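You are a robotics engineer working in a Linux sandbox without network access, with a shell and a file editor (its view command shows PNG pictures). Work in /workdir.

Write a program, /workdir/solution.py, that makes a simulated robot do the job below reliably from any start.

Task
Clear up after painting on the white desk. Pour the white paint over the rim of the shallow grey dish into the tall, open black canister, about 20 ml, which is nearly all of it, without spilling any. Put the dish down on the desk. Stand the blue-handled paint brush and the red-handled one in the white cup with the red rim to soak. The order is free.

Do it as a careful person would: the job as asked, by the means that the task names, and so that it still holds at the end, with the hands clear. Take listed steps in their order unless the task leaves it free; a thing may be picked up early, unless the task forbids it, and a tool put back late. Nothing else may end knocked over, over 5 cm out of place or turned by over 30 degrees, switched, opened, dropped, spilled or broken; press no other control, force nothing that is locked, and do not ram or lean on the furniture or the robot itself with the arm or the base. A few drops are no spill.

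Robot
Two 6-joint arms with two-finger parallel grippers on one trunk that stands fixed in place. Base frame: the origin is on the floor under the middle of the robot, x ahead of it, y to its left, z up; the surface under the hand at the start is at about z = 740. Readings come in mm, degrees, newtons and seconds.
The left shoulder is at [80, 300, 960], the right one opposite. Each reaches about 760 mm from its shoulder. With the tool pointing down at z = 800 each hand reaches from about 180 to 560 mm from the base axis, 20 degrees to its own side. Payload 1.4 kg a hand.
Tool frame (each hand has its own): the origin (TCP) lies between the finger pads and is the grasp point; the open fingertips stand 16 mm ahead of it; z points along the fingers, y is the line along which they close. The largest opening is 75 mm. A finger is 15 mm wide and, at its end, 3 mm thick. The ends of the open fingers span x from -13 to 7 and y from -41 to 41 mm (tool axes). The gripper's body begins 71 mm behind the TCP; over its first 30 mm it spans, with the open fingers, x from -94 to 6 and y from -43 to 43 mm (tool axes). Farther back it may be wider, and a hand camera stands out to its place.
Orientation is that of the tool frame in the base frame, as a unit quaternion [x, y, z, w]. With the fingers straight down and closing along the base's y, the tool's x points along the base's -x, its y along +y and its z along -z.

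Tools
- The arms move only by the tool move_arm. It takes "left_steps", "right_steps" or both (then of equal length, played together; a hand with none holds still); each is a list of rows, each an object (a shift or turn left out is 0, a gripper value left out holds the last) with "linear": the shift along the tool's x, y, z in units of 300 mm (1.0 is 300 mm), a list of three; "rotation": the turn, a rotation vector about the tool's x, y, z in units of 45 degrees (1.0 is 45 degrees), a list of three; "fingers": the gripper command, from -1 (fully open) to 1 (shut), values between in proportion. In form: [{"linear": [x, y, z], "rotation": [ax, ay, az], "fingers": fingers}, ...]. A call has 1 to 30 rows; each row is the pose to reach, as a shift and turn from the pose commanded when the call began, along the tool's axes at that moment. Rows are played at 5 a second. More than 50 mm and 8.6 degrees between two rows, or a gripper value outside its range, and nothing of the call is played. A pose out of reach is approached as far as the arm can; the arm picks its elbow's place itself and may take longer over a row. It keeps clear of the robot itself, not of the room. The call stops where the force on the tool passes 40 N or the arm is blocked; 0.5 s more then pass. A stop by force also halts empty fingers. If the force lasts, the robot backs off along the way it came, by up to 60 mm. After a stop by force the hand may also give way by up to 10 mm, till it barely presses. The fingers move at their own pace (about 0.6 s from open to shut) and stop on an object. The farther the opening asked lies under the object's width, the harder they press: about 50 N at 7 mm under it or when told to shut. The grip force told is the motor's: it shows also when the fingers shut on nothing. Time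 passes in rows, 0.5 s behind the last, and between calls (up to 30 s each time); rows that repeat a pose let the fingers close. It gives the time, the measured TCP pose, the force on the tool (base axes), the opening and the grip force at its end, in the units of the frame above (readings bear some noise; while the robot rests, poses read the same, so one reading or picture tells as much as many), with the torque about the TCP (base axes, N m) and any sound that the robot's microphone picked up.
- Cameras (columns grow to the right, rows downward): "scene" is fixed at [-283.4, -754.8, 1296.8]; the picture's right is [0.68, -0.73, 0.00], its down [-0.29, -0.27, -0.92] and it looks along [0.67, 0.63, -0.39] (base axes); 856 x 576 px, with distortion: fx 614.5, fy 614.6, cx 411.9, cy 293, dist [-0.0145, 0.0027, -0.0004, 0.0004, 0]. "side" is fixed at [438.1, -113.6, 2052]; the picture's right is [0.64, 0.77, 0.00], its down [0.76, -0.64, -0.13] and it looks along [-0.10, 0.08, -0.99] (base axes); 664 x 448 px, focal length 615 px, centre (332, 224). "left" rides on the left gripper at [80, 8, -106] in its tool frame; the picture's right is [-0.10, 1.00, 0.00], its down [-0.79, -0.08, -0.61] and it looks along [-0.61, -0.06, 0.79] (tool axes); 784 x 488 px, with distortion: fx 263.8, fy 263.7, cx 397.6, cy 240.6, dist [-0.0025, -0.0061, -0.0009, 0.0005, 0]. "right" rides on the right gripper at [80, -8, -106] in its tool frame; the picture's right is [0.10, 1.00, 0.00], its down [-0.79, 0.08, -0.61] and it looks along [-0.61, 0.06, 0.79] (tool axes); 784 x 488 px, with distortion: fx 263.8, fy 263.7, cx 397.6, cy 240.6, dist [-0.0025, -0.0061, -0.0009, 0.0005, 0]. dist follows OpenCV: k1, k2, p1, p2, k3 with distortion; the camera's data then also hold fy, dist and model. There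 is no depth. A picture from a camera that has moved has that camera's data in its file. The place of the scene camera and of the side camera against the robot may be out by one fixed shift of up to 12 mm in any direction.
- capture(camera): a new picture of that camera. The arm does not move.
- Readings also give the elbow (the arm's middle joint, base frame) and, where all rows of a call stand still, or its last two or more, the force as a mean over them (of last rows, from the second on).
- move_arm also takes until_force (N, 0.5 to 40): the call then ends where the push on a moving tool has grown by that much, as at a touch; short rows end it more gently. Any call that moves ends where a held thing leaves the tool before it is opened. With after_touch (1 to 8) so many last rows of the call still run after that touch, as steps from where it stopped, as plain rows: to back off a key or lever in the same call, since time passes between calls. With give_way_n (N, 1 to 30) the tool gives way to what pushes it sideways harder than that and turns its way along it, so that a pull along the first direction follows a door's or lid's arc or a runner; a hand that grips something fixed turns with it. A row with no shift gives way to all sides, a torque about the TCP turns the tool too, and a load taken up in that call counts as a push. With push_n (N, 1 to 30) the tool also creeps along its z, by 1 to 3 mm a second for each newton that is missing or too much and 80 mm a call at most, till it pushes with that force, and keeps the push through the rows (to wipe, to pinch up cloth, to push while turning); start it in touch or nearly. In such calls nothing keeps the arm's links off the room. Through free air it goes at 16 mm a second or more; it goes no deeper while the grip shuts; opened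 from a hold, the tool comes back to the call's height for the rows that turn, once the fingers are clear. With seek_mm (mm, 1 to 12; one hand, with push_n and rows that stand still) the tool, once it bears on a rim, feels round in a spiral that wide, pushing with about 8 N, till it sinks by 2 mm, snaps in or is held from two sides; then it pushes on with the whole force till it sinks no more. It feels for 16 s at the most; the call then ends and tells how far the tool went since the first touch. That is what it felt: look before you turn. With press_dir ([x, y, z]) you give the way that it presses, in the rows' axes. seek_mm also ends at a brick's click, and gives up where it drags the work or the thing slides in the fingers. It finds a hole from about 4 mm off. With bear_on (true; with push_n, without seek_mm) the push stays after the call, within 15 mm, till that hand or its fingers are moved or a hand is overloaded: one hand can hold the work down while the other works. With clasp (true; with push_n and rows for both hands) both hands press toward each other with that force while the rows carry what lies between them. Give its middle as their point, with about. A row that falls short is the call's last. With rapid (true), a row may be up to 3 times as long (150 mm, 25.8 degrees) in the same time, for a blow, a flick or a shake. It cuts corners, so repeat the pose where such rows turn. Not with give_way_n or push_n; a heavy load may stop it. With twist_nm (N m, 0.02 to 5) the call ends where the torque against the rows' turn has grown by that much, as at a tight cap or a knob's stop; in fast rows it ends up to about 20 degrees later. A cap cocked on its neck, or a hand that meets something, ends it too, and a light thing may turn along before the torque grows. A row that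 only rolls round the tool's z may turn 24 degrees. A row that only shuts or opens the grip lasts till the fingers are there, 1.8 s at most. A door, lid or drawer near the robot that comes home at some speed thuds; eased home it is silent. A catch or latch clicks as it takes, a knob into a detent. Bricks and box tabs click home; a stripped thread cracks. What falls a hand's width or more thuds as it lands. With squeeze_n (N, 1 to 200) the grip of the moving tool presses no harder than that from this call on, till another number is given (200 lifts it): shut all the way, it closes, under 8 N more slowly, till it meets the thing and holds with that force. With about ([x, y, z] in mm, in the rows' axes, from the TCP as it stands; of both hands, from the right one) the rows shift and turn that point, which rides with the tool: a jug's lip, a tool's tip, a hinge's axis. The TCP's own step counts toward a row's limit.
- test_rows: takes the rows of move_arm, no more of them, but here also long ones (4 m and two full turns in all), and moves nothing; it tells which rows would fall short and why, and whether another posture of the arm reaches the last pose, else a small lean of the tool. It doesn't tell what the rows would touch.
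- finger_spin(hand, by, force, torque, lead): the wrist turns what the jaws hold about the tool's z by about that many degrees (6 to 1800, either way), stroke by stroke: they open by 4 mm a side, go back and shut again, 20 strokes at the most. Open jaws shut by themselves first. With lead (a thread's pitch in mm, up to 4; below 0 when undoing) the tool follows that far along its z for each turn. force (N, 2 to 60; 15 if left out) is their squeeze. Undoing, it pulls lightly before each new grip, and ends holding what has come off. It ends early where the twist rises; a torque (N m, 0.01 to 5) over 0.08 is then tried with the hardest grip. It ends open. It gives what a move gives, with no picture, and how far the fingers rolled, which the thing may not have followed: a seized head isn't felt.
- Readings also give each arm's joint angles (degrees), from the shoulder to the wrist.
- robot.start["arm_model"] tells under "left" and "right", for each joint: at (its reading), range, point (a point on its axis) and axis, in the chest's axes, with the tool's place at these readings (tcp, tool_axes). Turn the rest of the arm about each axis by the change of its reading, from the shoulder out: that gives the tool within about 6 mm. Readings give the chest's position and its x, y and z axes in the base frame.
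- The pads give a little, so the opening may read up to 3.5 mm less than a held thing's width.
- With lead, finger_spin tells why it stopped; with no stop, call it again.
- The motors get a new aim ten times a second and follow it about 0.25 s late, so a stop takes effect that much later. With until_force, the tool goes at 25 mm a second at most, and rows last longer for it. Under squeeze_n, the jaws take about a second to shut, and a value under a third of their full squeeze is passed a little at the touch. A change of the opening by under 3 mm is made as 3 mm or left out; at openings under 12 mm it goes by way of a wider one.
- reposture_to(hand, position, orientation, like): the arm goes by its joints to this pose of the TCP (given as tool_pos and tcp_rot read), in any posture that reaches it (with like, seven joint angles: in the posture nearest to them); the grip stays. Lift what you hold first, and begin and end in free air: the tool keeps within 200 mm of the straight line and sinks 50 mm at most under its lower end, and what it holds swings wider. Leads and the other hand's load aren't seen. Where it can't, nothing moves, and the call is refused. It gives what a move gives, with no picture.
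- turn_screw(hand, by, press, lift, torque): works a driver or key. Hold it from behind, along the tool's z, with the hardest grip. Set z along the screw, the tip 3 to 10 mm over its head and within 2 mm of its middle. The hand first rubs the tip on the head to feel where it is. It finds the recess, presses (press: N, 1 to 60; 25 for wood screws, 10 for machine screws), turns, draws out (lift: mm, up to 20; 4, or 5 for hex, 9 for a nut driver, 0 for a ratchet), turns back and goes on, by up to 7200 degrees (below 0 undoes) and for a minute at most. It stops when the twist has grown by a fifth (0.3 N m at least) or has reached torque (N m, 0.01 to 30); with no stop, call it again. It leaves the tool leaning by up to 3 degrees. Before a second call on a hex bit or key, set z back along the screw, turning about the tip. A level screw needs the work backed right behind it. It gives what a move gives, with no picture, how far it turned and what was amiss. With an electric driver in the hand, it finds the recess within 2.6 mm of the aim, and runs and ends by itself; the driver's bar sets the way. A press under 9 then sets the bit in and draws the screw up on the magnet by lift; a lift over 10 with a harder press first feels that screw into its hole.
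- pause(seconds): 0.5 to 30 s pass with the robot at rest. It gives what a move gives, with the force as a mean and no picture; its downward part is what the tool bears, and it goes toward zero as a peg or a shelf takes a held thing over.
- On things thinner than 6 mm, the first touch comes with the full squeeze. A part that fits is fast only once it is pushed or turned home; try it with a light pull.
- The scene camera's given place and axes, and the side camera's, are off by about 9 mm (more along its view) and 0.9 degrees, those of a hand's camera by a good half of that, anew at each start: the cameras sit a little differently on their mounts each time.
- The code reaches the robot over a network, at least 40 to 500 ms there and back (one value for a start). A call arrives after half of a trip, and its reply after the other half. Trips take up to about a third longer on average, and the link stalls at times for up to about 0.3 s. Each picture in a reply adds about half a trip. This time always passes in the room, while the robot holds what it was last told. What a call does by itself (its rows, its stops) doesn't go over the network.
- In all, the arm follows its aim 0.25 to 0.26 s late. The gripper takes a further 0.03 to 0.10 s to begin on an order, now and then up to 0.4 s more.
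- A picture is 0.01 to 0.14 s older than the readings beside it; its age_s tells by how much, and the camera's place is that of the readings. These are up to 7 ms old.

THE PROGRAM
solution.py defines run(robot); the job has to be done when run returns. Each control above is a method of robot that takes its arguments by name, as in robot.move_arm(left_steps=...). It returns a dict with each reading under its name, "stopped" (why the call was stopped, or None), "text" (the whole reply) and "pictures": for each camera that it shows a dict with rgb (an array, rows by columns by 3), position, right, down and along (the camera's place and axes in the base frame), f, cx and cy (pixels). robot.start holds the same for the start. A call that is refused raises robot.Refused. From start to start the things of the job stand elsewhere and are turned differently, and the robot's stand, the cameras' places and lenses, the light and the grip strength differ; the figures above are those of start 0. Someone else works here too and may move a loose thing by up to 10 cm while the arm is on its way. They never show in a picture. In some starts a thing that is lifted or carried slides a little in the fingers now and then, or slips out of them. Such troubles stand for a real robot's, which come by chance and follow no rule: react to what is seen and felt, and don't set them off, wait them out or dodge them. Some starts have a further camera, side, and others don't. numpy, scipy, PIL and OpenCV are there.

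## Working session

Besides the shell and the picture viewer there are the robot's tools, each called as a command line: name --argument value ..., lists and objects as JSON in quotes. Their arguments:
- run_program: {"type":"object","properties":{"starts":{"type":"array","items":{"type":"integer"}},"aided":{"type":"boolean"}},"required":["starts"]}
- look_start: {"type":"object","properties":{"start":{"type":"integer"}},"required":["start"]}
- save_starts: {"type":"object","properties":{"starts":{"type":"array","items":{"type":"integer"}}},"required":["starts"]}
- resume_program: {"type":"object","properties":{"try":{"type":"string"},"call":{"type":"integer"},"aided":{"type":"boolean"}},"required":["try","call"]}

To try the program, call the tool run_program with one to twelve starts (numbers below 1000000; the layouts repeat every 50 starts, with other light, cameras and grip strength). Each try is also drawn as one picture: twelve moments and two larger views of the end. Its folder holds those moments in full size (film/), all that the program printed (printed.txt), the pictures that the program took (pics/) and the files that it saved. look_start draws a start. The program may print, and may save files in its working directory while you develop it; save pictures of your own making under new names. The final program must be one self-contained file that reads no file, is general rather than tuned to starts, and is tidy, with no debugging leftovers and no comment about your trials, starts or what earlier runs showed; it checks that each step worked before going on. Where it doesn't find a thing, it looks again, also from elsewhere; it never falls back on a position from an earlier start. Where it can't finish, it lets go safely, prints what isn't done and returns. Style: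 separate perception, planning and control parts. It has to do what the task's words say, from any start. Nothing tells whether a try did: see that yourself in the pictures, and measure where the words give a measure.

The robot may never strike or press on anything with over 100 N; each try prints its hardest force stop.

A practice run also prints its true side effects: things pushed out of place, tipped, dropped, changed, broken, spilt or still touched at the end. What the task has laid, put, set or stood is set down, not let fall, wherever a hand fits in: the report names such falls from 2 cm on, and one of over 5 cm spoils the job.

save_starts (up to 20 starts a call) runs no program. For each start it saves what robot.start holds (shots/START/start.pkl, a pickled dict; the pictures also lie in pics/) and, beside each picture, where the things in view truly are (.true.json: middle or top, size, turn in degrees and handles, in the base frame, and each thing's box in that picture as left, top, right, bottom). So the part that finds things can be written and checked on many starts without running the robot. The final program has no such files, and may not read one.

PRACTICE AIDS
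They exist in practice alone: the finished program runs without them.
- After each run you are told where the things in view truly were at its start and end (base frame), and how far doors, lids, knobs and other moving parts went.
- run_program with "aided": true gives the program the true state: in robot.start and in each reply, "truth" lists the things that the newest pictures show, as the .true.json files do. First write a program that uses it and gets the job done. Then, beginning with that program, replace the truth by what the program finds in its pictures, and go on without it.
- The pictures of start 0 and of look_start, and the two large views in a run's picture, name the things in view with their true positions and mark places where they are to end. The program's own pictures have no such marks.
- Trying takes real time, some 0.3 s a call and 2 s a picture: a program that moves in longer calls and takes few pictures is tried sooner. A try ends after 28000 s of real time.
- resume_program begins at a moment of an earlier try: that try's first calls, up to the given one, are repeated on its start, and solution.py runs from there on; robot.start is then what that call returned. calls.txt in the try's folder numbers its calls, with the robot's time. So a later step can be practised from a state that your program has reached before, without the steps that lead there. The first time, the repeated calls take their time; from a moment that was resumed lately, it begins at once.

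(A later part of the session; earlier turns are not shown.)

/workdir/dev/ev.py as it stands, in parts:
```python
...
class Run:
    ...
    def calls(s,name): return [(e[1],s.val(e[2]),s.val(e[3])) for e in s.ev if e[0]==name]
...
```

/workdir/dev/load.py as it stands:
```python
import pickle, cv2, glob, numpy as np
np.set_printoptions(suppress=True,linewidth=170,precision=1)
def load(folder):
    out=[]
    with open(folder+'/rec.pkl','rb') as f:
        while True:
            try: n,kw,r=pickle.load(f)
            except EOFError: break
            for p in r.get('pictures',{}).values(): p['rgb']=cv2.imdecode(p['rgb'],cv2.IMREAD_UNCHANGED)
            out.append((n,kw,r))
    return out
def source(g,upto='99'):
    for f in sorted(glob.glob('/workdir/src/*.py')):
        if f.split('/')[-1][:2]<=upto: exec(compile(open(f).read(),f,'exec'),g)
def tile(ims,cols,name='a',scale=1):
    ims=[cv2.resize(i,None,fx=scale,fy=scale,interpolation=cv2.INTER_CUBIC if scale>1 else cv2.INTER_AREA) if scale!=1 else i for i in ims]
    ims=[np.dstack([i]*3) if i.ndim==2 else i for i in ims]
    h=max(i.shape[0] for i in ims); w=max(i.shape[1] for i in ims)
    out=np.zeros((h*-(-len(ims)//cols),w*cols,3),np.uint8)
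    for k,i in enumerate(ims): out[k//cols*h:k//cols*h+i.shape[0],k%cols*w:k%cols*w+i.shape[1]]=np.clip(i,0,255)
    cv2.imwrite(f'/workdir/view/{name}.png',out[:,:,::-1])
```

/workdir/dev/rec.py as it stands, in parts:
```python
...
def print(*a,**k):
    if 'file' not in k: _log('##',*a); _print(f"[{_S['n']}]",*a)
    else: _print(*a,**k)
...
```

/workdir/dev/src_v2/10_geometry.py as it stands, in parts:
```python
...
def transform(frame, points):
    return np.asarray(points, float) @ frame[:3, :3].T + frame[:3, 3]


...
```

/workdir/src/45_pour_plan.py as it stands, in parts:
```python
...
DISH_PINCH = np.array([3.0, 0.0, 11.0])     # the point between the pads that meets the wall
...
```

```bash
cd /workdir; cat src/60_control.py src/65_workplace.py; cat dev/ev.py dev/v5.py dev/v7.py dev/u9.py dev/v8.py
```

```text
# ======================================================================================
# Control
# ======================================================================================

BRISK = (36.0, 7.0)      # top speeds, in mm and degrees a row
STEADY = (16.0, 3.5)
GENTLE = (7.0, 2.0)


class Arm:
    """One arm with its camera. Poses that go in and come out are true ones, not readings."""

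    def __init__(self, robot, side):
        self.robot, self.side = robot, side
        self.outward = 1.0 if side == "left" else -1.0
        self.reading = robot.start
        self.kinematics = Kinematics(robot.start["arm_model"][side], np.array(robot.start["chest position"]))
        self.mount = inverse(self.read_pose) @ Picture.stated_pose(robot.start["pictures"][side])
        self.aim = self.read_pose

    @property
    def read_pose(self):
        return pose(Rotation.from_quat(self.reading[self.side + "_tcp_rot"]).as_matrix(),
                    self.reading[self.side + "_tool_pos"])

    @property
    def pose(self):
        return self.kinematics.true_pose(self.read_pose)

    @property
    def opening(self):
        return self.reading[self.side + "_width"]

    @property
    def holding(self):
        return 0.6 < self.opening < 14 and self.reading[self.side + "_finger_force"] > 8

    @property
    def body(self):
        return arm_spheres(self.kinematics, self.pose[None], self.opening)[0]

    def play(self, aims, opening=None, **options):
        """Plays one call of rows through these read poses; tells why it stopped, or None."""
        fingers = {} if opening is None else {"fingers": 1 - 2 * opening / FULL_OPENING}
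        rows = [{"linear": (step[:3, 3] / 300).tolist(), "rotation": (rotation_vector(step[:3, :3]) / 45).tolist(),
                 **fingers} for step in inverse(self.aim) @ np.array(aims)]
        self.reading = self.robot.move_arm(**{self.side + "_steps": rows}, **options)
        stopped = self.reading["stopped"] or next(
            (str(note) for name, note in self.reading.items() if "out of reach" in name), None)
        self.aim = self.read_pose if stopped else aims[-1]
        return stopped

    def glide(self, aims, pace, **options):
        """Goes through read poses, easing in and out; tells why it stopped, or None."""
        aims = [self.aim, *aims]
        costs = [max(np.divide(distance_between(a, b), pace)) for a, b in zip(aims[:-1], aims[1:])]
        progress = np.r_[0, np.cumsum(np.maximum(costs, 1e-6))]
        calls = int(np.ceil(progress[-1] / 19))
        count = int(np.ceil(1.5 * progress[-1] / calls))
        shares = np.arange(1, count + 1) / count
        shares -= 0.5 * np.sin(2 * np.pi * shares) / (2 * np.pi)
        for call in range(calls):
            places = np.interp((call + shares) / calls * progress[-1], progress, np.arange(len(aims)))
            legs = np.minimum(places.astype(int), len(aims) - 2)
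            rows = [blend(aims[leg], aims[leg + 1], [place - leg])[0] for leg, place in zip(legs, places)]
            stopped = self.play(rows + rows[-1:], **options)
            if stopped:
                return stopped
        return None

    def follow(self, path, pace=BRISK, **options):
        """Follows a path through free air."""
        stopped = self.glide(self.kinematics.read_pose(np.array(path)), pace, **options)
        if stopped:
            raise Trouble(f"the {self.side} arm was stopped ({stopped})")

    def step_to(self, goal, pace=GENTLE, **options):
        """Makes a short move that keeps the aim's present lead over the lagging arm."""
        lead = inverse(self.read_pose) @ self.aim
        return self.glide([self.kinematics.read_pose(goal) @ lead], pace, **options)

    def settle(self, goal, tolerance=1.2, tries=3):
        """Takes up what friction leaves between the hand and its goal."""
        for _ in range(tries):
            shift, angle = distance_between(self.pose, goal)
            if (shift < tolerance and angle < tolerance) or self.step_to(goal):
                return

    def land(self, goal):
        """Comes down to about this pose, and on in small steps till something bears the hand."""
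        for _ in range(8):
            over, lead = self.pose[2, 3] - goal[2, 3], self.read_pose[2, 3] - self.aim[2, 3]
            if lead > (10 if over < 3 else 16) or self.step_to(shifted(goal, min(over - 3.5, 0) * UP)):
                return

    def set_fingers(self, opening, **options):
        self.play([self.aim] * 3, opening, **options)

    def rest(self, seconds):
        self.reading = self.robot.pause(seconds=seconds)

    def look(self):
        data = self.robot.capture(camera=self.side)["pictures"][self.side]
        return Picture(data, self.kinematics, self.mount, self.opening)


# ======================================================================================
# Control: moving about and keeping track of the things
# ======================================================================================

# Views of the desk, as (x, y, z, yaw, lean, bank) for the left hand; the right one mirrors them.
SURVEY = ((380, 300, 1010, 0, 15, 0), (400, 170, 1010, -20, 15, 0), (390, 50, 1000, 15, 22, 0),
          (470, 80, 1000, -25, 20, 25), (470, 60, 1000, -25, 45, 0), (400, 50, 1000, -75, 22, 0),
          (450, 120, 1000, -25, 20, -25), (330, 100, 1000, -30, 25, 0))
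PARKED = (350, 340, 1020, -10, 15, 0)
DESK_PLANE = pose(position=(0.0, 0.0, DESK + BRUSH_RADIUS))
FARTHEST_MOVE = 120.0


def station(arm, x, y, z, yaw, lean, bank):
    return pose(attitude(arm.outward * yaw, lean, arm.outward * bank), (x, arm.outward * y, z))


class Workplace:
    """Both arms and the room: travels clear of the things, and looks where they are."""

    def __init__(self, robot):
        self.arms = [Arm(robot, "left"), Arm(robot, "right")]
        self.calibration = Calibration([arm.kinematics for arm in self.arms], [arm.mount for arm in self.arms])
        self.room = Room()

    def other(self, arm):
        return self.arms[arm is self.arms[0]]

    def free_arms(self):
        return [arm for arm in self.arms if not arm.holding]

    def route(self, arm, goal, load=NO_SPHERES, without=(), level=False):
        space = Space(arm.kinematics, self.room, arm.opening, load, without, self.other(arm).body)
        return space.route(arm.pose, goal, level)

    def travel(self, arm, goal, pace=BRISK, **terms):
        """Goes to a pose; before coming down among the things, it looks whether the way is still free."""
        path = self.route(arm, goal, **terms)
        top = np.flatnonzero(path[:, 2, 3] > path[:, 2, 3].max() - 25)[-1]
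        if top > 3 and goal[2, 3] < min(CRUISE, path[top, 2, 3]) - 50:
            arm.follow(path[:top + 1], pace)
            for looker in (self.other(arm), arm):
                self.glance(looker, terms.get("without", ()))
            path = self.route(arm, goal, **terms)
        arm.follow(path, pace)

    def park(self, arm):
        """Takes an empty hand out of the way and opens it."""
        if arm.holding:
            return
        if distance_between(arm.pose, station(arm, *PARKED))[0] > 30:
            self.travel(arm, station(arm, *PARKED))
        if arm.opening < FULL_OPENING - 2:
            arm.set_fingers(FULL_OPENING)

    def let_go(self, arm):
        """Opens the fingers a little and rises clear of what they held."""
        if arm.opening < DISH_OPENING - 2:
            arm.set_fingers(DISH_OPENING)
        if arm.pose[2, 3] < DESK + 60:
            arm.follow([hovering(arm.kinematics, arm.pose, lift) for lift in (25, 60)], STEADY)

    def survey(self):
        """Views the desk with both hands, calibrates them and finds the things."""
        for arm in self.arms:
            arm.follow([shifted(arm.pose, (station(arm, *PARKED)[2, 3] - arm.pose[2, 3]) * 0.7 * UP)])
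        for arm in self.arms:
            for view in SURVEY:
                with suppress(Trouble):
                    arm.follow([station(arm, *view)])
                self.calibration.add(arm.look())
            arm.follow([station(arm, *PARKED)])
        if self.calibration.solve_afresh() < 300:
            raise Trouble("the pictures have too little in common to calibrate the hands")
        pictures = self.calibration.pictures
        clutter = find_clutter(self.calibration.landmarks())
        for vessel in (DISH, CANISTER, CUP, LID):
            place = find_vessel(vessel, pictures, WORK_AREA)
            if place is not None:
                self.room.places[vessel] = place
                clutter = clutter[np.hypot(*(clutter[:, :2] - place[:2]).T) > vessel.radius + 12]
        self.room.clutter = clutter
        for name, tint in BRUSH_TINTS.items():
            brush = find_brush(tint, pictures, DESK_PLANE, WORK_AREA)
            if brush is not None:
                self.room.lying[name] = brush

    def glance(self, arm, without=()):
        """Takes a picture and notes the vessels that it shows to have been moved."""
        picture = arm.look()
        for vessel, known in self.room.places.items():
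            place, support = fit_vessel(vessel, [picture], known)
            if vessel not in without and (support < 0.35 or np.linalg.norm(place - known) > 15):
                place = find_vessel(vessel, [picture], area_around(known, FARTHEST_MOVE), known)
                if place is not None and fit_vessel(vessel, [picture], place)[1] > 0.6:
                    self.room.places[vessel] = place
        return picture

    def sight(self, vessel, picture):
        """Notes and gives the place in which a picture shows a vessel, or None."""
        known = self.room.places[vessel]
        place = find_vessel(vessel, [picture], area_around(known, FARTHEST_MOVE), known)
        if place is not None:
            self.room.places[vessel] = place
        return place

    def watch(self, arm, targets, find, keep_off=NO_SPHERES, liking=lambda eyes: 0.0):
        """Views the targets with a free hand from up to three places, till `find(picture)` gives something."""
        sample = next(picture for picture in self.calibration.pictures if picture.kinematics is arm.kinematics)
        space = Space(arm.kinematics, self.room, FULL_OPENING, other_arm=np.vstack([self.other(arm).body, keep_off]))
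        eyes = []
        for view in plan_views(space, sample, targets, liking)[:30]:
            eye = (view @ arm.mount)[:3, 3]
            if all(np.linalg.norm(eye - earlier) > 60 for earlier in eyes):
                with suppress(Trouble):
                    arm.follow(self.route(arm, view))
                    eyes.append(eye)
                    found = find(arm.look())
                    if found is not None or len(eyes) == 3:
                        return found
        return None

    def search(self, what, find):
        """Views the desk anew, from place after place, till `find(pictures)` gives something."""
        for arm in self.arms:
            self.park(arm)
        for arm in self.free_arms():
            pictures, found = [], None
            for view in SURVEY:
                with suppress(Trouble):
                    self.travel(arm, station(arm, *view))
                    pictures.append(self.glance(arm, (DISH,)))
                    found = find(pictures[-3:]) if len(pictures) >= 3 else None
                if found is not None:
                    break
            self.park(arm)
            if found is not None:
                return found
        raise Trouble(f"the {what} isn't to be found")

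    def place_of(self, vessel):
        """Where a vessel stands; it is searched for if that isn't known."""
        if vessel in self.room.missing or vessel not in self.room.places:
            self.room.places[vessel] = self.search(
                vessel.name, lambda pictures: find_vessel(vessel, pictures, WORK_AREA))
            self.room.missing.discard(vessel)
        return self.room.places[vessel]


import sys,time,copy; sys.path.insert(0,'/workdir/dev')
from load import *; source(globals(),'59')
class Run:
    def __init__(s,pat):
        s.f=sorted(glob.glob(f'/workdir/runs/*{pat}'))[-1]; s.L=load(s.f); s.ev=[]
        with open(s.f+'/ev.pkl','rb') as f:
            while True:
                try: s.ev.append(pickle.load(f))
                except EOFError: break
        st=s.L[0][2]; s.K={};s.M={}
        for h in('left','right'):
            s.K[h]=Kinematics(st['arm_model'][h],np.array(st['chest position']))
            s.M[h]=inverse(pose(Rotation.from_quat(st[h+'_tcp_rot']).as_matrix(),st[h+'_tool_pos']))@Picture.stated_pose(st['pictures'][h])
        s.looks={e[1]:e[2] for e in s.ev if e[0]=='look'}
    def val(s,v):
        if isinstance(v,tuple):
            if v[0]=='P':
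                k=copy.copy(s.K[v[2]]); k.errors=v[4]; p=Picture(s.L[v[1]][2]['pictures'][v[2]],k,s.M[v[2]],v[3]); p.n=v[1]; p.side=v[2]; return p
            if v[0]=='V': return {x.name:x for x in(DISH,CUP,CANISTER,LID)}[v[1]]
            if v[0]=='B': return Brush(v[1],v[2])
            if v[0]=='F': return globals().get(v[1])
        return [s.val(x) for x in v] if isinstance(v,list) else v
    def pic(s,n): return s.val(s.looks[n])
    def calls(s,name): return [(e[1],s.val(e[2]),s.val(e[3])) for e in s.ev if e[0]==name]
def bright(im): return (255*(im/np.percentile(im,98)).clip(0,1)).astype(np.uint8)
def crop(p,centre,R=110,k=2.,marks=(),up=True):
    u=p.project(centre); d=p.project(np.array(centre)+5*UP)-u; a=np.degrees(np.arctan2(d[0],-d[1])) if up else 0
    A=cv2.getRotationMatrix2D(tuple(map(float,u)),a,k); A[:,2]+=R*k-u
    im=cv2.warpAffine(bright(p.rgb),A,(int(2*R*k),)*2,flags=cv2.INTER_CUBIC)
    for pts,col in marks:
        for q in p.project(pts)@A[:,:2].T+A[:,2]: cv2.circle(im,tuple(q.round().astype(int).tolist()),1,col,-1)
    cv2.putText(im,f'{p.side[0]}{p.n}',(3,14),0,.5,(255,255,0),1); return im
def line(b,a=0): return b.at(np.arange(a,179,8.))
# compact digest of runs: grip history, paint left, troubles, sounds
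import sys,re,glob,pickle,numpy as np
sys.path.insert(0,'/workdir/dev')
from load import *; source(globals(),'45')
for f in sorted(glob.glob(f'/workdir/runs/{sys.argv[1]}*')):
    ev=[]
    with open(f+'/ev.pkl','rb') as h:
        while True:
            try: ev.append(pickle.load(h))
            except EOFError: break
    hs=[None if e[3] is None else round(transform(e[3],DISH_PINCH)[2]) for e in ev if e[0]=='find_held_dish']
    lean=[round(np.degrees(np.arccos(-e[2][1][2,2]))) for e in ev if e[0]=='find_held_dish'][:1]
    pl=[round(e[3],1) for e in ev if e[0]=='paint_left']
    log=open(f+'/log.txt').read().splitlines()
    nones=[re.match(r'\[(\d+)',l).group(1)+':'+' '.join(l.split()[2:4])[5:] for l in log if '-> None' in l and 'find_vessel' not in l]
    print(f.split('/')[-1],'lean',lean,'h',' '.join(map(str,hs)),'left',*pl,'| none:',*nones)
    for l in log:
        if '!!' in l or '##' in l: print('    ',l[:150])
from ev import *
r=Run(sys.argv[1]); a,b=int(sys.argv[2]),int(sys.argv[3]); h=sys.argv[4]
k=r.pic([n for n in r.looks if n<a and r.looks[n][2]==h][-1]).kinematics
st=r.L[0][2]; rp=lambda y: pose(Rotation.from_quat(y[h+'_tcp_rot']).as_matrix(),y[h+'_tool_pos'])
aim=rp(st)
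for i,(n,kw,x) in enumerate(r.L):
    if n=='move_arm' and h+'_steps' in kw:
        s=kw[h+'_steps'][-1]; aim=aim@pose(rotation(np.array(s['rotation'])*45),np.array(s['linear'])*300)
        if x['stopped'] or any('reach' in q for q in x): aim=rp(x)
        if a<=i<=b:
            A,sa=k.solve(aim); B,sb=k.solve(rp(x))
            print(i,len(kw[h+'_steps']),'aim',aim[:3,3],'got',rp(x)[:3,3],'stretch',round(sa,1),round(sb,1),'ang',B[1:4],'lag',(A-B)[:5],'t',x['time'])
from ev import *
r=Run(sys.argv[1]); C=r.calls('find_held_dish'); ims=[]
for n,a,g in C:
    fr=a[0].tool@inverse(g); tilt=np.degrees(np.arccos(fr[2,2]))
    if tilt>14:
        im=crop(a[0],transform(fr,[0,0,10.]),R=130,k=1.45); cv2.putText(im,f'{tilt:.0f}',(60,14),0,.5,(255,255,0),1); ims.append(im)
tile(ims[:8],4)
from ev import *
for f in sorted(sum([glob.glob('/workdir/runs/'+p+'*') for p in sys.argv[1:]],[])):
    r=Run(f.split('/')[-1]); C=r.calls('find_held_dish'); can=[c[2] for c in r.calls('find_vessel') if c[1][0] is CANISTER and c[2] is not None and c[0]<C[-1][0]][-1]
    out=[]
    for n,a,g in C:
        p=a[0]; fr=p.tool@inverse(g); tilt=np.degrees(np.arccos(fr[2,2])); st=p.kinematics.solve(p.read_tool)[1]
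        if tilt>7:
            ax=fr[:3,2]; lip=transform(fr,17*UP)-49.3*unit(UP-ax*ax[2]); 
            ar=heading(np.arange(0,360,5.)); pts=transform(fr,np.vstack([46.5*ar,49.3*ar+17*UP]))-can
            near=np.hypot(*pts[:,:2].T)<50
            out.append(f'{tilt:.0f}°:{np.hypot(*(lip-can)[:2]):.0f},{pts[near,2].min()-160:.0f}')
            s=st
    print(f[-2:],'pick stretch',round(C[0][1][0].kinematics.solve(C[0][1][0].read_tool)[1]),'pour stretch',round(s),*out)
```

```bash
cd /workdir/dev; python3 v5.py 024; python3 v8.py 024_start156; cat ../runs/024_start156/log.txt | head -120
```

```text
024_start105 lean [43] h 6 5 6 5 5 6 6 6 6 6 6 6 left 0.5 | none:
024_start156 lean [43] h 7 6 7 6 14 13 6 14 7 6 7 7 left 0.4 | none: 166:standing_brush blueness 170:standing_brush blueness
024_start203 lean [36] h 5 6 5 7 7 7 6 6 6 6 7 6 left 0.2 | none:
024_start39 lean [39] h 7 6 6 7 7 7 7 7 7 7 6 left 1.3 | none:
024_start41 lean [32] h 6 6 6 6 6 7 6 6 7 6 7 left 0.5 | none:
024_start42 lean [39] h 5 7 6 6 6 5 6 6 6 6 6 6 left 1.6 | none:
024_start43 lean [32] h 6 8 9 9 8 8 10 9 8 9 9 9 left 1.1 | none:
024_start44 lean [32] h 6 6 7 6 6 6 6 7 7 6 6 7 left 1.0 | none:
024_start45 lean [32] h 7 7 6 6 6 6 7 7 7 7 6 7 left 1.2 | none:
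024_start46 lean [36] h 7 7 7 7 7 7 7 7 6 7 7 7 left 1.0 | none:
024_start47 lean [36] h 5 7 7 7 6 7 7 7 6 7 7 7 7 7 left 0.0 | none: 56:standing_dish P56
     [52 88s] !! {'stopped': 'stopped in row 10 (left hand): the held thing left the tool; the commanded pose is now the measured one'}
     [52 88s] ## attempt failed: Trouble('the left arm was stopped (stopped in row 10 (left hand): the held thing left the tool; the commanded 
     [56 94s] ## attempt failed: Trouble("the dish isn't where it was")
024_start48 lean [32] h 6 6 8 6 6 6 6 5 6 5 6 6 left 0.2 | none: 161:standing_brush blueness 165:standing_brush blueness
56 pick stretch 47 pour stretch 57 13°:80,4 11°:5,22 22°:31,26 30°:23,13 37°:20,30 45°:7,24 49°:3,25
[36 66s] calibrate -> 3340 (2.6s)
[36 66s] find_clutter a(1618, 3) -> a(23, 4) 
[36 66s] find_vessel dish [P4,P6,P8,P10] -> [590.4 -44.2 740. ] (1.3s)
[36 66s] find_vessel canister [P4,P6,P8,P10] -> [673.8 174.4 740. ] (1.7s)
[36 66s] find_vessel cup [P4,P6,P8,P10] -> [706.  -31.9 740. ] (1.0s)
[36 66s] find_vessel lid [P4,P6,P8,P10] -> [479.3 220.5 740. ] (1.0s)
[36 66s] find_brush blueness [P4,P6,P8,P10] -> B([ 503.8 -362.   743.7] [   2. -100.   -0.]) 
[36 66s] find_brush redness [P4,P6,P8,P10] -> B([ 583.4 -380.9  743.7] [   3. -100.   -0.]) 
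[36 66s] plan_dish_pick -> [21.22,T([-5.1 48.2 19.6] [ -2. 138.  -6.]),T([590.4 -44.2 740. ] [  0.   0. -23.])] 
[36 66s] plan_dish_pick -> [-319.13,T([ -5.8 -48.2  19.3] [  2. 134.   6.]),T([590.4 -44.2 740. ] [ 0.  0. 26.])] 
[37 80s] fingers left 20.0 -> 20.0 0.1 at [ 349.1  340.3 1020.6] lead [1.6 0.3 0.2]
[39 83s] find_vessel cup [P39] -> None 
[40 83s] find_vessel lid [P40] -> None 
[42 88s] find_vessel cup [P42] -> None 
[42 88s] find_vessel lid [P42] -> None 
[42 88s] calibrate -> 3466 
[42 88s] find_standing_dish P42 [590.4 -44.2 740. ] -> [593.3 -43.9 738.2] 
[45 95s] find_standing_dish P45 [593.3 -43.9 740. ] -> [594.9 -43.2 737.9] 
[49 103s] fingers left 0 -> 4.0 58.0 at [613.7   0.9 753.4] lead [ -3.9   3.7 -11.3]
[51 106s] find_held_dish P51 T([ 0.1 48.  15.5] [ -2. 137.  -6.]) -> T([-0.8 48.5 16.9] [ -0. 137. -10.]) 
[53 111s] find_held_dish P53 T([-0.8 48.5 16.9] [ -0. 137. -10.]) -> T([-0.5 48.1 16.1] [  1. 137. -13.]) 
[55 115s] find_held_dish P55 T([-0.8 48.5 16.9] [ -0. 137. -10.]) -> T([-0.7 48.7 16.6] [ -0. 137. -11.]) 
[57 120s] find_held_dish P57 T([-0.8 48.5 16.9] [ -0. 137. -10.]) -> T([-1.1 48.3 15.9] [ -2. 137. -12.]) 
[59 124s] find_held_dish P59 T([-0.8 48.5 16.9] [ -0. 137. -10.]) -> T([ 0.  50.4 22.1] [  6. 125. -20.]) 
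[61 129s] find_vessel canister [P61] -> [668.4 169.5 740. ] 
[64 136s] find_held_dish P64 T([-0.8 48.5 16.9] [ -0. 137. -10.]) -> T([-1.1 49.7 21.9] [  4. 125. -19.]) 
[68 142s] find_held_dish P68 T([-0.8 48.5 16.9] [ -0. 137. -10.]) -> T([-1.4 47.4 16.3] [ -3. 136. -11.]) 
[71 148s] find_held_dish P71 T([-0.8 48.5 16.9] [ -0. 137. -10.]) -> T([-1.8 49.5 22.2] [  4. 125. -19.]) 
[75 154s] find_held_dish P75 T([-0.8 48.5 16.9] [ -0. 137. -10.]) -> T([-0.3 49.3 16.6] [ -2. 136. -12.]) 
[78 160s] find_held_dish P78 T([-0.8 48.5 16.9] [ -0. 137. -10.]) -> T([-1.2 48.5 16. ] [ -3. 136. -12.]) 
[82 167s] find_held_dish P82 T([-0.8 48.5 16.9] [ -0. 137. -10.]) -> T([-1.3 48.5 17.1] [ -1. 136. -11.]) 
[82 167s] paint_left P82 T([-1.3 48.5 17.1] [ -1. 136. -11.]) -> 0.37 
[84 178s] plan_dish_rest -> T([594.9 -43.2 740. ] [  0.   0. -23.]) 
[87 186s] find_vessel cup [P87] -> None 
[88 186s] find_vessel canister [P88] -> None 
[88 186s] find_vessel lid [P88] -> None 
[90 192s] find_held_dish P90 T([-0.8 48.5 16.9] [ -0. 137. -10.]) -> T([-1.2 48.6 16.9] [ -2. 136. -12.]) 
[95 202s] fingers left 20.0 -> 20.0 0.0 at [614.9  -0.7 754.5] lead [ -1.6   3.8 -10.9]
[97 204s] find_standing_dish P97 [594.9 -43.2 740. ] -> [596.1 -45.5 738.1] 
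[97 204s] plan_brush_pick -> [T([ 496.8 -239.4  754.7] [-106.  129.  -29.]),-243.99] 
[97 204s] plan_brush_pick -> [T([ 500.8 -240.2  755.6] [ 127. -124.    4.]),22.00] 
[97 204s] plan_dip -> [Dip(14,23,-8,23),36.50] 
[99 214s] fingers left 75.0 -> 75.2 0.0 at [ 351.5  339.3 1018. ] lead [-1.5  0.7  1.9]
[100 216s] fingers right 26.0 -> 26.4 0.0 at [ 350.2 -340.7 1021.2] lead [-0.2  0.7 -1.2]
[102 218s] find_vessel cup [P102] -> None 
[103 218s] find_vessel dish [P103] -> [722.   -0.6 740. ] 
[103 218s] find_vessel canister [P103] -> None 
[105 224s] find_vessel dish [P105] -> None 
[105 224s] find_vessel canister [P105] -> None 
[105 224s] find_vessel lid [P105] -> None 
[105 224s] calibrate -> 3492 
[105 224s] find_brush blueness [P105] -> B([ 506.4 -355.   743.7] [   2. -100.   -0.]) 
[112 237s] fingers right 12 -> 11.6 0.2 at [ 501.7 -233.9  751.7] lead [ -0.1   1.3 -10.4]
[113 239s] fingers right 0 -> 5.2 58.1 at [ 500.9 -234.1  751.9] lead [  0.7   1.5 -10.6]
[115 242s] find_held_brush blueness [[P115,T([ 487.3 -237.8  810.6] [ 127. -123.    4.])]] -> B([116.    2.9  61.4] [91.  2. 40.]) 
[115 242s] plan_dip -> [Dip(14,23,-8,23),36.50] 
[120 256s] find_vessel cup [P120] -> [700.7 -28.7 740. ] 
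[120 256s] find_held_brush blueness [[P118,T([730.2 -34.1 973. ] [-21. 107.  15.])],[P120,T([730.2 -34.1 973. ] [-21. 107.  15.])]] -> B([119.1  -0.6  14.2] [100.   0.   5.]) 
[127 268s] fingers right 44.0 -> 44.0 0.1 at [718.8 -28.4 867. ] lead [-2.  -0.1 -8.9]
[130 272s] find_vessel cup [P130] -> [700.8 -28.4 740. ] 
[130 272s] find_standing_brush blueness [P129,P130] -> B([-28.  -13.4   6. ] [-56. -26. -79.]) 
[130 272s] plan_brush_pick -> [T([ 575.9 -258.4  754.7] [-106.  129.  -29.]),-374.06] 
[130 272s] plan_brush_pick -> [T([ 578.4 -259.5  755.5] [-139.  110.  -11.]),17.28] 
[130 272s] plan_dip -> [Dip(14,53,8,23),26.68] 
[132 279s] fingers right 26.0 -> 26.0 0.1 at [647.2 -58.4 923.4] lead [-1.5 -0.4  5.8]
[134 285s] find_vessel cup [P134] -> None 
[135 285s] find_vessel lid [P135] -> None 
[137 289s] find_vessel dish [P137] -> None 
[137 289s] find_vessel canister [P137] -> None 
[137 289s] find_vessel lid [P137] -> None 
[137 289s] calibrate -> 3547 
[137 289s] find_brush redness [P137] -> B([ 584.1 -376.9  743.7] [   1. -100.   -0.]) 
[146 305s] fingers right 12 -> 12.0 0.1 at [ 580.5 -256.4  751.8] lead [-2.4 -0.4 -9.3]
[148 308s] fingers right 0 -> 4.4 57.8 at [ 582.4 -255.7  751.1] lead [ -3.6  -0.1 -12.2]
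[150 311s] find_held_brush redness [[P150,T([ 563.4 -258.2  808.9] [-140.  110.  -11.])]] -> B([116.5   2.7  60.6] [92.  1. 40.]) 
[150 311s] plan_dip -> [Dip(14,53,8,23),26.68] 
[155 326s] find_vessel cup [P155] -> [701.6 -27.9 740. ] 
[155 326s] find_held_brush redness [[P153,T([705.6  -1.4 974.7] [-26. 103.   9.])],[P155,T([705.6  -1.4 974.7] [-26. 103.   9.])]] -> B([119.3  -0.6  14.5] [100.  -0.   5.]) 
[163 340s] fingers right 44.0 -> 43.6 0.1 at [701.1  -7.1 865.4] lead [ -0.8  -1.8 -10.3]
[166 343s] find_vessel cup [P166] -> [701.8 -27.7 740. ] 
[166 343s] find_standing_brush blueness [P165,P166] -> None 
[166 343s] find_standing_brush redness [P165,P166] -> B([-31.    1.2   6. ] [-57. -17. -80.]) 
[168 352s] fingers right 75.0 -> 74.4 0.1 at [ 352.7 -339.3 1017.9] lead [-2.8 -0.7  2. ]
[170 355s] find_vessel cup [P170] -> [700.3 -28.3 740. ] 
[170 355s] find_standing_brush blueness [P166,P170] -> None 
[172 358s] find_vessel cup [P172] -> [702.4 -26.3 740. ] 
[172 358s] find_standing_brush blueness [P170,P172] -> B([-25.3 -14.6   6. ] [-18. -34. -92.]) 
```

```bash
cd /workdir; cat src/35_held.py; cat dev/v1.py; rm -f view/*.png; cd dev; python3 v1.py 024_start156 57,59,64,68,71,75,78,82; ls ../view
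```

```text
# ======================================================================================
# Perception: things in the hand and in the cup
# ======================================================================================

def best_change(score, spread, rounds=7, count=2400, kept=40):
    """The change within about `spread` with the highest score, by ever finer sampling."""
    random = np.random.default_rng(0)
    best = np.zeros((1, len(spread)))
    for level in range(rounds):
        jitter = np.multiply(spread, 0.55**level) * random.standard_normal((count, len(spread)))
        trials = np.vstack([best, best[random.integers(len(best), size=count)] + jitter])
        scores = np.nan_to_num(score(trials), nan=-1.0)
        best = trials[np.argsort(-scores)[:kept]]
    return best[0], scores.max()


def changed(points, pivot, changes):
    """Points after each change: a turn (rotation vector) about the pivot, then a shift."""
    return (points - pivot) @ np.swapaxes(rotation(changes[:, :3]), 1, 2) + pivot + changes[:, None, 3:]


def fit_dish(picture, frame, pivot, spread):
    """Moves the dish from about `frame` till its rims and foot lie on the picture's edges.

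    It turns about the pivot and shifts, as far as `spread` lets expect, and its grey wall must not
    come to lie on anything white. Gives its pose and how clearly the edges show.
    """
    around = heading(np.arange(0, 360, 7.5))
    facing = dot(around, transform(inverse(frame), picture.eye) - DISH.foot_radius * around)
    rings = ((around, DISH_RIM[1], DISH.height), (around, DISH_RIM[0], DISH.height),
             (around[facing > 15], DISH.foot_radius, 0.0))
    points = np.vstack([radius * ring + height * UP for ring, radius, height in rings])
    ahead = points + np.cross(UP, unit(points * (1, 1, 0)))
    wall = DISH_RIM[0] * around[facing < -30] + (DISH.height - 2) * UP
    shades = np.log(picture.tone + 0.1)
    slopes = [cv2.Sobel(shades, -1, *order, scale=1 / 8) for order in ((1, 0), (0, 1))]
    whiteness = np.clip((picture.tone.min(-1) - 0.75) / 0.2, 0, 1)

    def score(changes):
        pixels, onward, greys = (picture.project(transform(frame, changed(marks, pivot, changes)))
                                 for marks in (points, ahead, wall))
        tx, ty = np.moveaxis(unit(onward - pixels)[..., None], 2, 0)
        gx, gy = (read_pixels(slope, pixels) for slope in slopes)
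        across, along = (np.abs(slope).mean(-1) for slope in (gx * ty - gy * tx, gx * tx + gy * ty))
        edges = np.nan_to_num(np.maximum(across - 2 * along, 0))
        white = np.nan_to_num(read_pixels(whiteness, greys)).mean(1)
        return (edges / (edges + 0.02)).mean(1) - 0.25 * white - 0.004 * ((changes / spread) ** 2).sum(1)

    change, support = best_change(score, spread)
    return frame @ pose(rotation(change[:3]), changed(np.zeros((1, 3)), pivot, change[None])[0, 0]), support


def find_standing_dish(picture, guess):
    """The middle of the foot of the dish that a close picture shows near a guess, or None."""
    for _ in range(2):
        frame, support = fit_dish(picture, pose(position=(*guess[:2], DESK)), np.zeros(3),
                                  (0.4, 0.4, 0.01, 6.0, 6.0, 1.5))
        guess = frame[:3, 3]
    return guess if support > 0.45 else None


def find_held_dish(picture, grip):
    """The tool's pose in the frame of the dish that it holds about as in `grip`, or None."""
    frame, support = fit_dish(picture, picture.tool @ inverse(grip), grip[:3, 3], (3.0, 9.0, 4.0, 1.0, 1.0, 3.5))
    return inverse(frame) @ picture.tool if support > 0.3 else None


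def paint_left(picture, grip):
    """The ml of paint in the steeply tilted dish, from the size of the white pool at its lip."""
    frame = picture.tool @ inverse(grip)
    axis = frame[:3, 2]
    rim = transform(frame, DISH.height * UP)
    lip = rim - DISH_RIM[0] * unit(UP - axis * axis[2])
    surface = level_grid(area_around(lip, 60), 1.0, lip[2] + 1).reshape(-1, 3)
    sights = picture.eye - surface
    at_rim = surface + sights * ((rim - surface) @ axis / (sights @ axis))[:, None]
    seen = np.linalg.norm(at_rim - rim, axis=1) < DISH_RIM[0] - 1
    light = picture.sample(surface[seen]).mean(-1)
    floor = np.nanmedian(picture.sample(transform(frame, DISH.ring(DISH_FLOOR) * (0.4, 0.4, 1))))
    area = np.sum(light > max(1.15 * floor, (floor + np.nanmax(light)) / 2))
    return 0.00013 * area**1.5


def streaks(tint, picture):
    """How far the tint stands out in a picture in narrow streaks, from 0 to 1."""
    layer = np.float32(tint(picture.tone))
    broad = cv2.morphologyEx(np.nan_to_num(layer), cv2.MORPH_OPEN, np.ones((21, 21), np.uint8))
    return np.clip((layer - broad) / 0.3, 0, 1)


def streaks_beside_rim(tint, picture, cup):
    """The streaks of a picture, with NaN on the cup's red rim."""
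    mask = np.zeros(picture.rgb.shape[:2], np.uint8)
    rings = [np.int32(picture.project(cup + CUP.ring(height) * (share, share, 1)))
             for height in np.linspace(CUP.band, CUP.height, 5) for share in (0.92, 1.0)]
    cv2.polylines(mask, rings, True, 1, 5)
    return np.where(mask, np.float32(np.nan), streaks(tint, picture))


def find_standing_brush(tint, pictures, cup):
    """The brush with a handle of this tint that two pictures show in the cup (as seen from its foot), or None."""
    layers = [streaks_beside_rim(tint, picture, cup) for picture in pictures]
    stations = np.linspace(105, BRUSH_LENGTH - 5, 14)[:, None]

    def lines(changes):
        tips, mouths = (np.column_stack([part, np.full(len(part), height)]) for part, height in
                        ((changes[:, :2], CUP_FLOOR), (changes[:, 2:], CUP.height)))
        return tips, unit(tips - mouths)

    def score(changes):
        tips, directions = lines(changes)
        points = cup + tips[:, None] - stations * directions[:, None]
        shares = []
        for layer, picture in zip(layers, pictures):
            pixels = picture.project(points)
            length = np.linalg.norm(pixels[:, -1] - pixels[:, 0], axis=1)
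            marks = read_pixels(layer, pixels)
            shares.append(np.nansum(marks, 1) / np.maximum(np.isfinite(marks).sum(1), 10) * np.minimum(length / 45, 1))
        inside = (np.hypot(*changes[:, :2].T) < CUP.foot_radius + 2) & (np.hypot(*changes[:, 2:].T) < CUP.radius)
        return inside * np.mean(shares, 0)

    change, support = best_change(score, (16.0, 16.0, 24.0, 24.0), count=6000)
    return Brush(*(part[0] for part in lines(change[None]))) if support > 0.55 else None


def find_held_brush(tint, views, guess):
    """The brush (tool frame) that is held about as `guess`, or None.

    `views` are pairs of a picture and the pose that the holding tool had then.
    """
    layers = [cv2.GaussianBlur(streaks(tint, picture), (0, 0), 1.5) for picture, _ in views]
    stations = np.linspace(BRUSH_LENGTH - HANDLE_LENGTH + 1, BRUSH_LENGTH - 1, 45)
    ahead = stations < 100
    spread = np.array([0.01, 14.0, 2.5, 10.0, 2.0, 3.0])

    def marks(changes):
        points = changed(guess.at(stations), BRUSH_PINCH, changes)
        return np.array([read_pixels(layer, picture.project(transform(tool, points)))
                         for layer, (picture, tool) in zip(layers, views)])

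    def score(changes):
        evidence = np.nan_to_num(marks(changes) - 0.35) * np.where(ahead, 1.0, 0.5)
        return evidence.mean((0, 2)) - 0.004 * ((changes / spread) ** 2).sum(1)

    change = best_change(score, spread, count=4000)[0][None]
    tip, end = changed(guess.at(np.array([0.0, BRUSH_LENGTH])), BRUSH_PINCH, change)[0]
    shown = (np.nan_to_num(marks(change))[:, 0, ahead] > 0.4).mean(1)
    return Brush(tip, unit(tip - end)) if (shown > 0.5).sum() >= min(2, len(views)) else None
from ev import *
r=Run(sys.argv[1]); C=r.calls('find_held_dish'); ims=[]
sel=[int(x) for x in sys.argv[2].split(',')]
for n,a,g in C:
    if n in sel:
        fr=a[0].tool@inverse(g); ar=heading(np.arange(0,360,10.))
        marks=[(transform(fr,DISH_RIM[1]*ar+17*UP),(255,0,0)),(transform(fr,DISH.foot_radius*ar),(0,255,0))]
        im=crop(a[0],transform(a[0].tool,[0,-30,15.]),R=150,k=1.6,marks=marks,up=False); ims.append(im)
tile(ims[:8],3)
a.png
```

View /workdir/view/a.png

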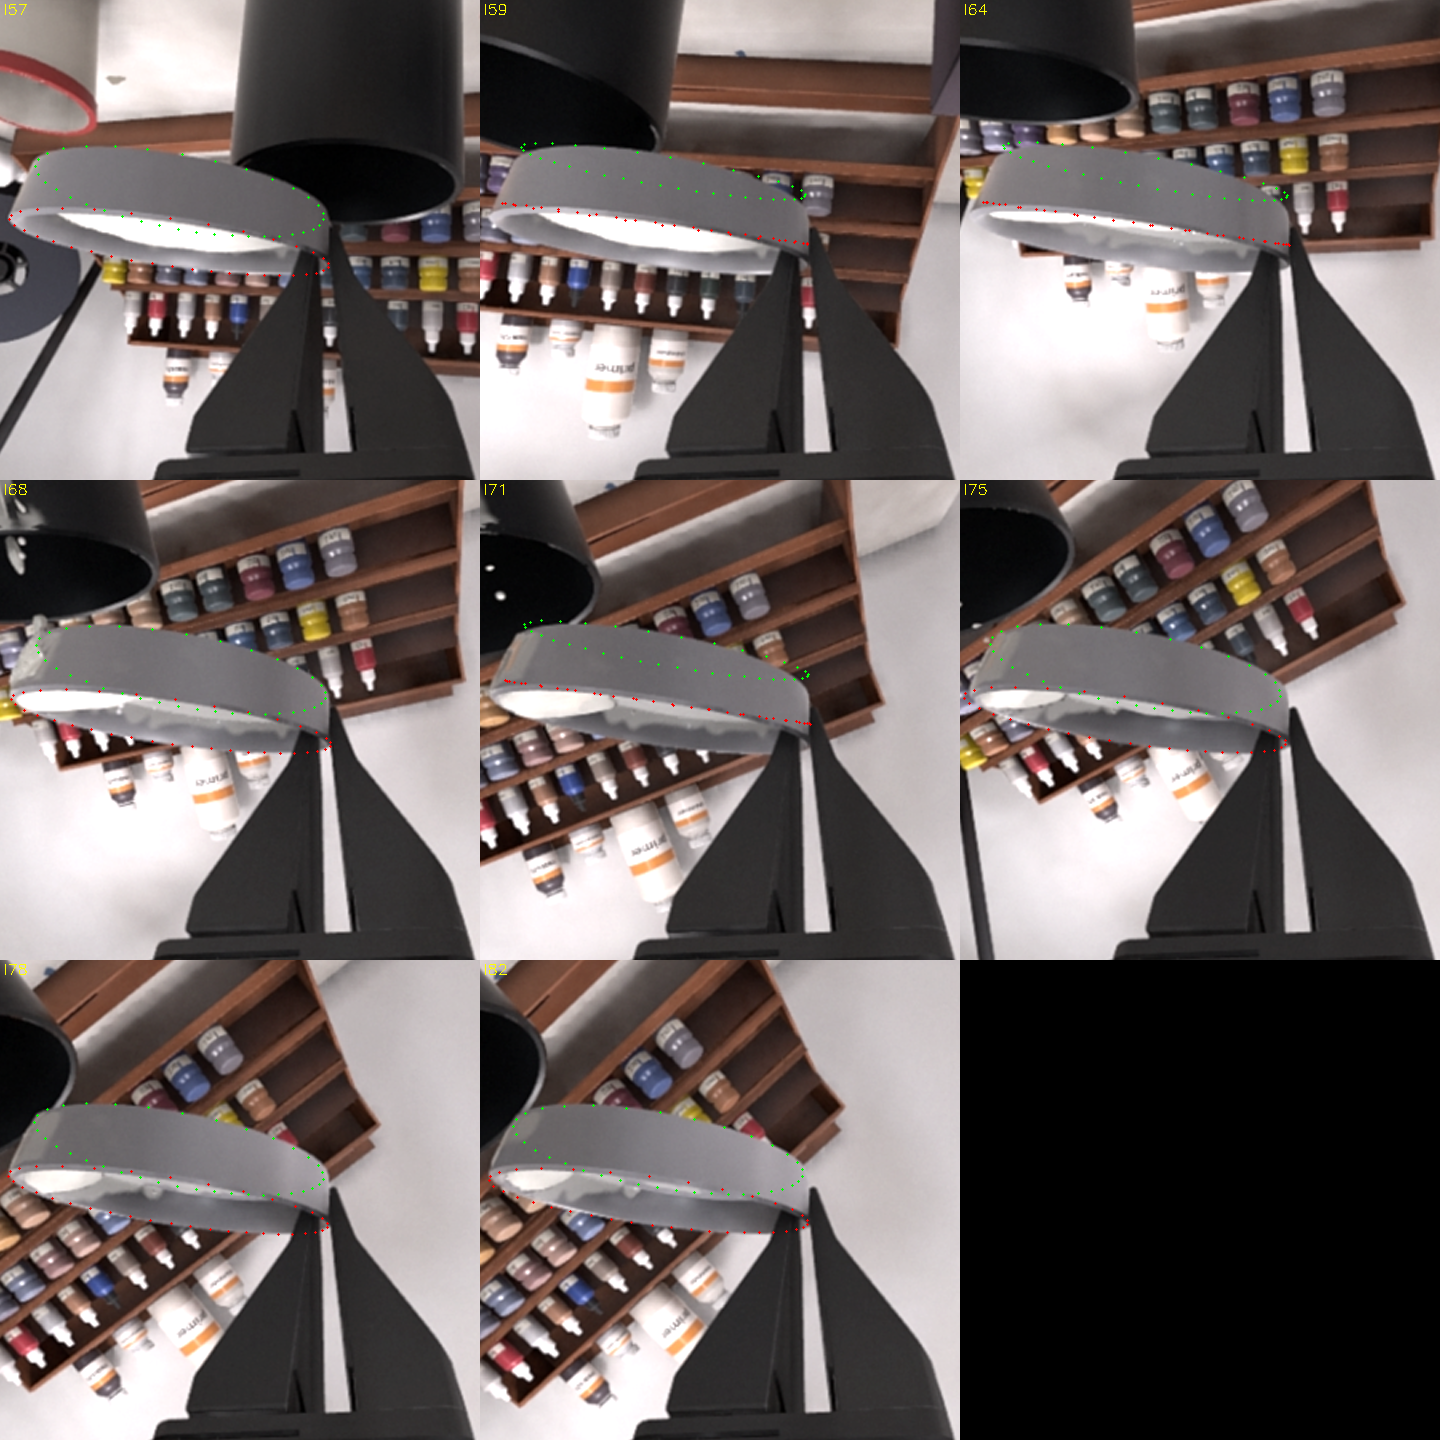

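```bash
cd /workdir/dev; ls -d ../runs/*/ | wc -l; for p in 017 018 019 020 021 022 023 024; do ls -d ../runs/$p* | wc -l; done
cat > w1.py <<'E'
# collect all held-dish pictures into a cache
from ev import *
import pickle
out=[]
for f in sorted(sum([glob.glob(f'/workdir/runs/{p}*') for p in ('015','016','017','018','019','020','021','022','023','024')],[])):
    name=f.split('/')[-1]
    try: r=Run(name); C=r.calls('find_held_dish')
    except Exception as e: print(name,'ERR',repr(e)[:80]); continue
    print(name,len(C),[None if c[2] is None else round(transform(c[2],DISH_PINCH)[2]) for c in C],round(np.degrees(np.arccos(-C[0][1][1][2,2]))) if C else '')
E
python3 w1.py
```

```text
93
1
2
8
6
4
12
6
12
015_start10 14 [10, 10, 10, 10, 10, 10, 10, 9, 9, 9, 10, 10, 10, 11] 30
015_start12 13 [9, 10, 11, 10, 10, 10, 11, 10, 12, 12, 11, 10, 11] 31
015_start18 15 [17, 16, 8, 9, 9, 9, 9, 10, 15, 16, 18, 17, 18, 17, 17] 45
015_start49 21 [10, 10, 11, 14, 17, 12, 18, 20, 12, 13, 12, 16, 19, 18, 18, 12, 12, 12, 11, 16, 12] 50
016_start49 45 [11, 14, 15, 18, 18, 18, 18, 18, 19, 11, 10, 12, 12, 13, 12, 12, 12, 12, 11, 12, 11, 12, 12, 13, 13, 13, 13, 11, 11, 10, 11, 11, 11, 11, 12, 13, 10, 10, 10, 10, 11, 11, 11, 11, 10] 50
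016_start99 45 [10, 10, 10, 11, 10, 11, 9, 10, 9, 8, 8, 8, 8, 8, 8, 8, 8, 8, 11, 11, 11, 10, 11, 10, 10, 11, 11, 8, 7, 7, 7, 6, 6, 7, 6, 6, 10, 11, 11, 11, 11, 11, 11, 11, 11] 50
017_start49 54 [6, 7, 6, 7, 6, 6, 7, 6, 6, 12, 11, 12, 12, 12, 12, 12, 12, 12, 10, 11, 10, 10, 9, 10, 10, 11, 12, 13, 13, 14, 14, 13, 15, 20, 21, 20, 10, 10, 11, 12, 13, 12, 11, 11, 11, 12, 12, 17, 17, 17, 18, 16, 17, 18] 30
018_start12 6 [5, 5, 5, 5, 5, 5] 32
018_start49 6 [7, 13, 6, 6, 9, 8] 47
019_start0 14 [9, 10, 9, 11, 11, 10, 10, 9, 10, 11, 11, 12, 12, 12] 31
019_start1 11 [6, 6, 7, 7, 10, 12, 13, 14, 15, 15, 14] 32
019_start11 14 [6, 11, 11, 11, 11, 10, 10, 11, 11, 10, 11, 11, 12, 12] 36
019_start13 12 [6, 7, 7, 8, 8, 8, 7, 7, 10, 10, 10, 8] 31
019_start15 14 [7, 7, 7, 7, 7, 7, 6, 7, 11, 12, 11, 12, 13, 10] 35
019_start2 14 [7, 9, 7, 8, 7, 7, 7, 7, 7, 7, 7, 7, 9, 7] 35
019_start8 13 [6, 6, 7, 7, 6, 6, 6, 6, 6, 7, 6, 6, 6] 35
019_start9 10 [6, 10, 8, 10, 11, 13, 13, 15, 16, 15] 35
020_start0 15 [6, 7, 7, 6, 6, 6, 6, 6, 6, 8, 7, 6, 6, 7, 8] 31
020_start11 16 [6, 7, 7, 7, 6, 7, 6, 6, 8, 7, 7, 7, 7, 7, 7, 6] 36
020_start13 16 [6, 8, 6, 8, 5, 7, 4, 5, 6, 6, 5, 6, 6, 6, 6, 6] 31
020_start15 16 [7, 7, 7, 7, 6, 6, 6, 9, 7, 7, 7, 6, 7, 7, 8, 7] 32
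020_start2 15 [5, 7, 7, 7, 6, 5, 7, 6, 6, 6, 6, 7, 6, 7, 7] 35
020_start8 15 [9, 9, 9, 9, 8, 9, 9, 9, 8, 10, 8, 10, 8, 9, 9] 36
021_start12 11 [5, 5, 6, 6, 5, 5, 5, 6, 5, 5, 6] 32
021_start40 11 [6, 8, 9, 8, 7, 6, 8, 9, 8, 8, 8] 31
021_start49 12 [6, 6, 6, 6, 6, 7, 6, 6, 7, 7, 7, 7] 47
021_start72 11 [7, 7, 7, 6, 6, 7, 7, 7, 8, 7, 7] 35
022_start19 12 [6, 7, 6, 6, 6, 6, 6, 7, 6, 6, 6, 6] 35
022_start20 12 [6, 7, 6, 7, 6, 6, 6, 6, 6, 6, 7, 6] 43
022_start21 12 [6, 6, 7, 7, 6, 6, 6, 6, 7, 7, 6, 7] 43
022_start23 11 [6, 7, 7, 6, 6, 7, 6, 5, 5, 6, 7] 31
022_start24 12 [7, 6, 7, 6, 7, 7, 6, 6, 8, 5, 7, 8] 35
022_start25 12 [10, 11, 11, 12, 10, 12, 11, 12, 11, 11, 11, 11] 31
022_start26 12 [7, 6, 7, 7, 7, 7, 7, 7, 7, 6, 7, 7] 31
022_start27 13 [6, 6, 7, 7, 7, 7, 7, 7, 8, 7, 8, 7, 8] 32
022_start28 12 [6, 7, 7, 7, 6, 7, 7, 6, 6, 6, 6, 7] 35
022_start29 12 [6, 7, 6, 7, 7, 6, 6, 6, 6, 6, 6, 7] 35
022_start30 12 [7, 7, 8, 7, 7, 7, 6, 6, 7, 7, 7, 7] 36
022_start31 12 [6, 5, 6, 6, 6, 5, 6, 5, 7, 6, 6, 6] 31
023_start32 11 [7, 7, 7, 6, 6, 6, 7, 6, 7, 5, 8] 31
023_start34 14 [5, 6, 6, 5, 7, 7, 6, 6, 5, 5, 6, 5, 7, 7] 39
023_start35 14 [5, 5, 5, 5, 6, 6, 5, 7, 7, 5, 6, 6, 6, 6] 31
023_start36 20 [5, 6, 5, 6, 6, 6, 5, 6, 6, 6, 6, 6, 7, 6, 6, 5, 5, 6, 7, 6] 40
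023_start37 13 [6, 6, 5, 6, 7, 6, 5, 6, 6, 5, 7, 7, 5] 36
023_start38 12 [6, 6, 6, 6, 6, 6, 6, 6, 6, 6, 6, 6] 40
024_start105 12 [6, 5, 6, 5, 5, 6, 6, 6, 6, 6, 6, 6] 43
024_start156 12 [7, 6, 7, 6, 14, 13, 6, 14, 7, 6, 7, 7] 43
024_start203 12 [5, 6, 5, 7, 7, 7, 6, 6, 6, 6, 7, 6] 36
024_start39 11 [7, 6, 6, 7, 7, 7, 7, 7, 7, 7, 6] 39
024_start41 11 [6, 6, 6, 6, 6, 7, 6, 6, 7, 6, 7] 32
024_start42 12 [5, 7, 6, 6, 6, 5, 6, 6, 6, 6, 6, 6] 39
024_start43 12 [6, 8, 9, 9, 8, 8, 10, 9, 8, 9, 9, 9] 32
024_start44 12 [6, 6, 7, 6, 6, 6, 6, 7, 7, 6, 6, 7] 32
024_start45 12 [7, 7, 6, 6, 6, 6, 7, 7, 7, 7, 6, 7] 32
024_start46 12 [7, 7, 7, 7, 7, 7, 7, 7, 6, 7, 7, 7] 36
024_start47 14 [5, 7, 7, 7, 6, 7, 7, 7, 6, 7, 7, 7, 7, 7] 36
024_start48 12 [6, 6, 8, 6, 6, 6, 6, 5, 6, 5, 6, 6] 32
```

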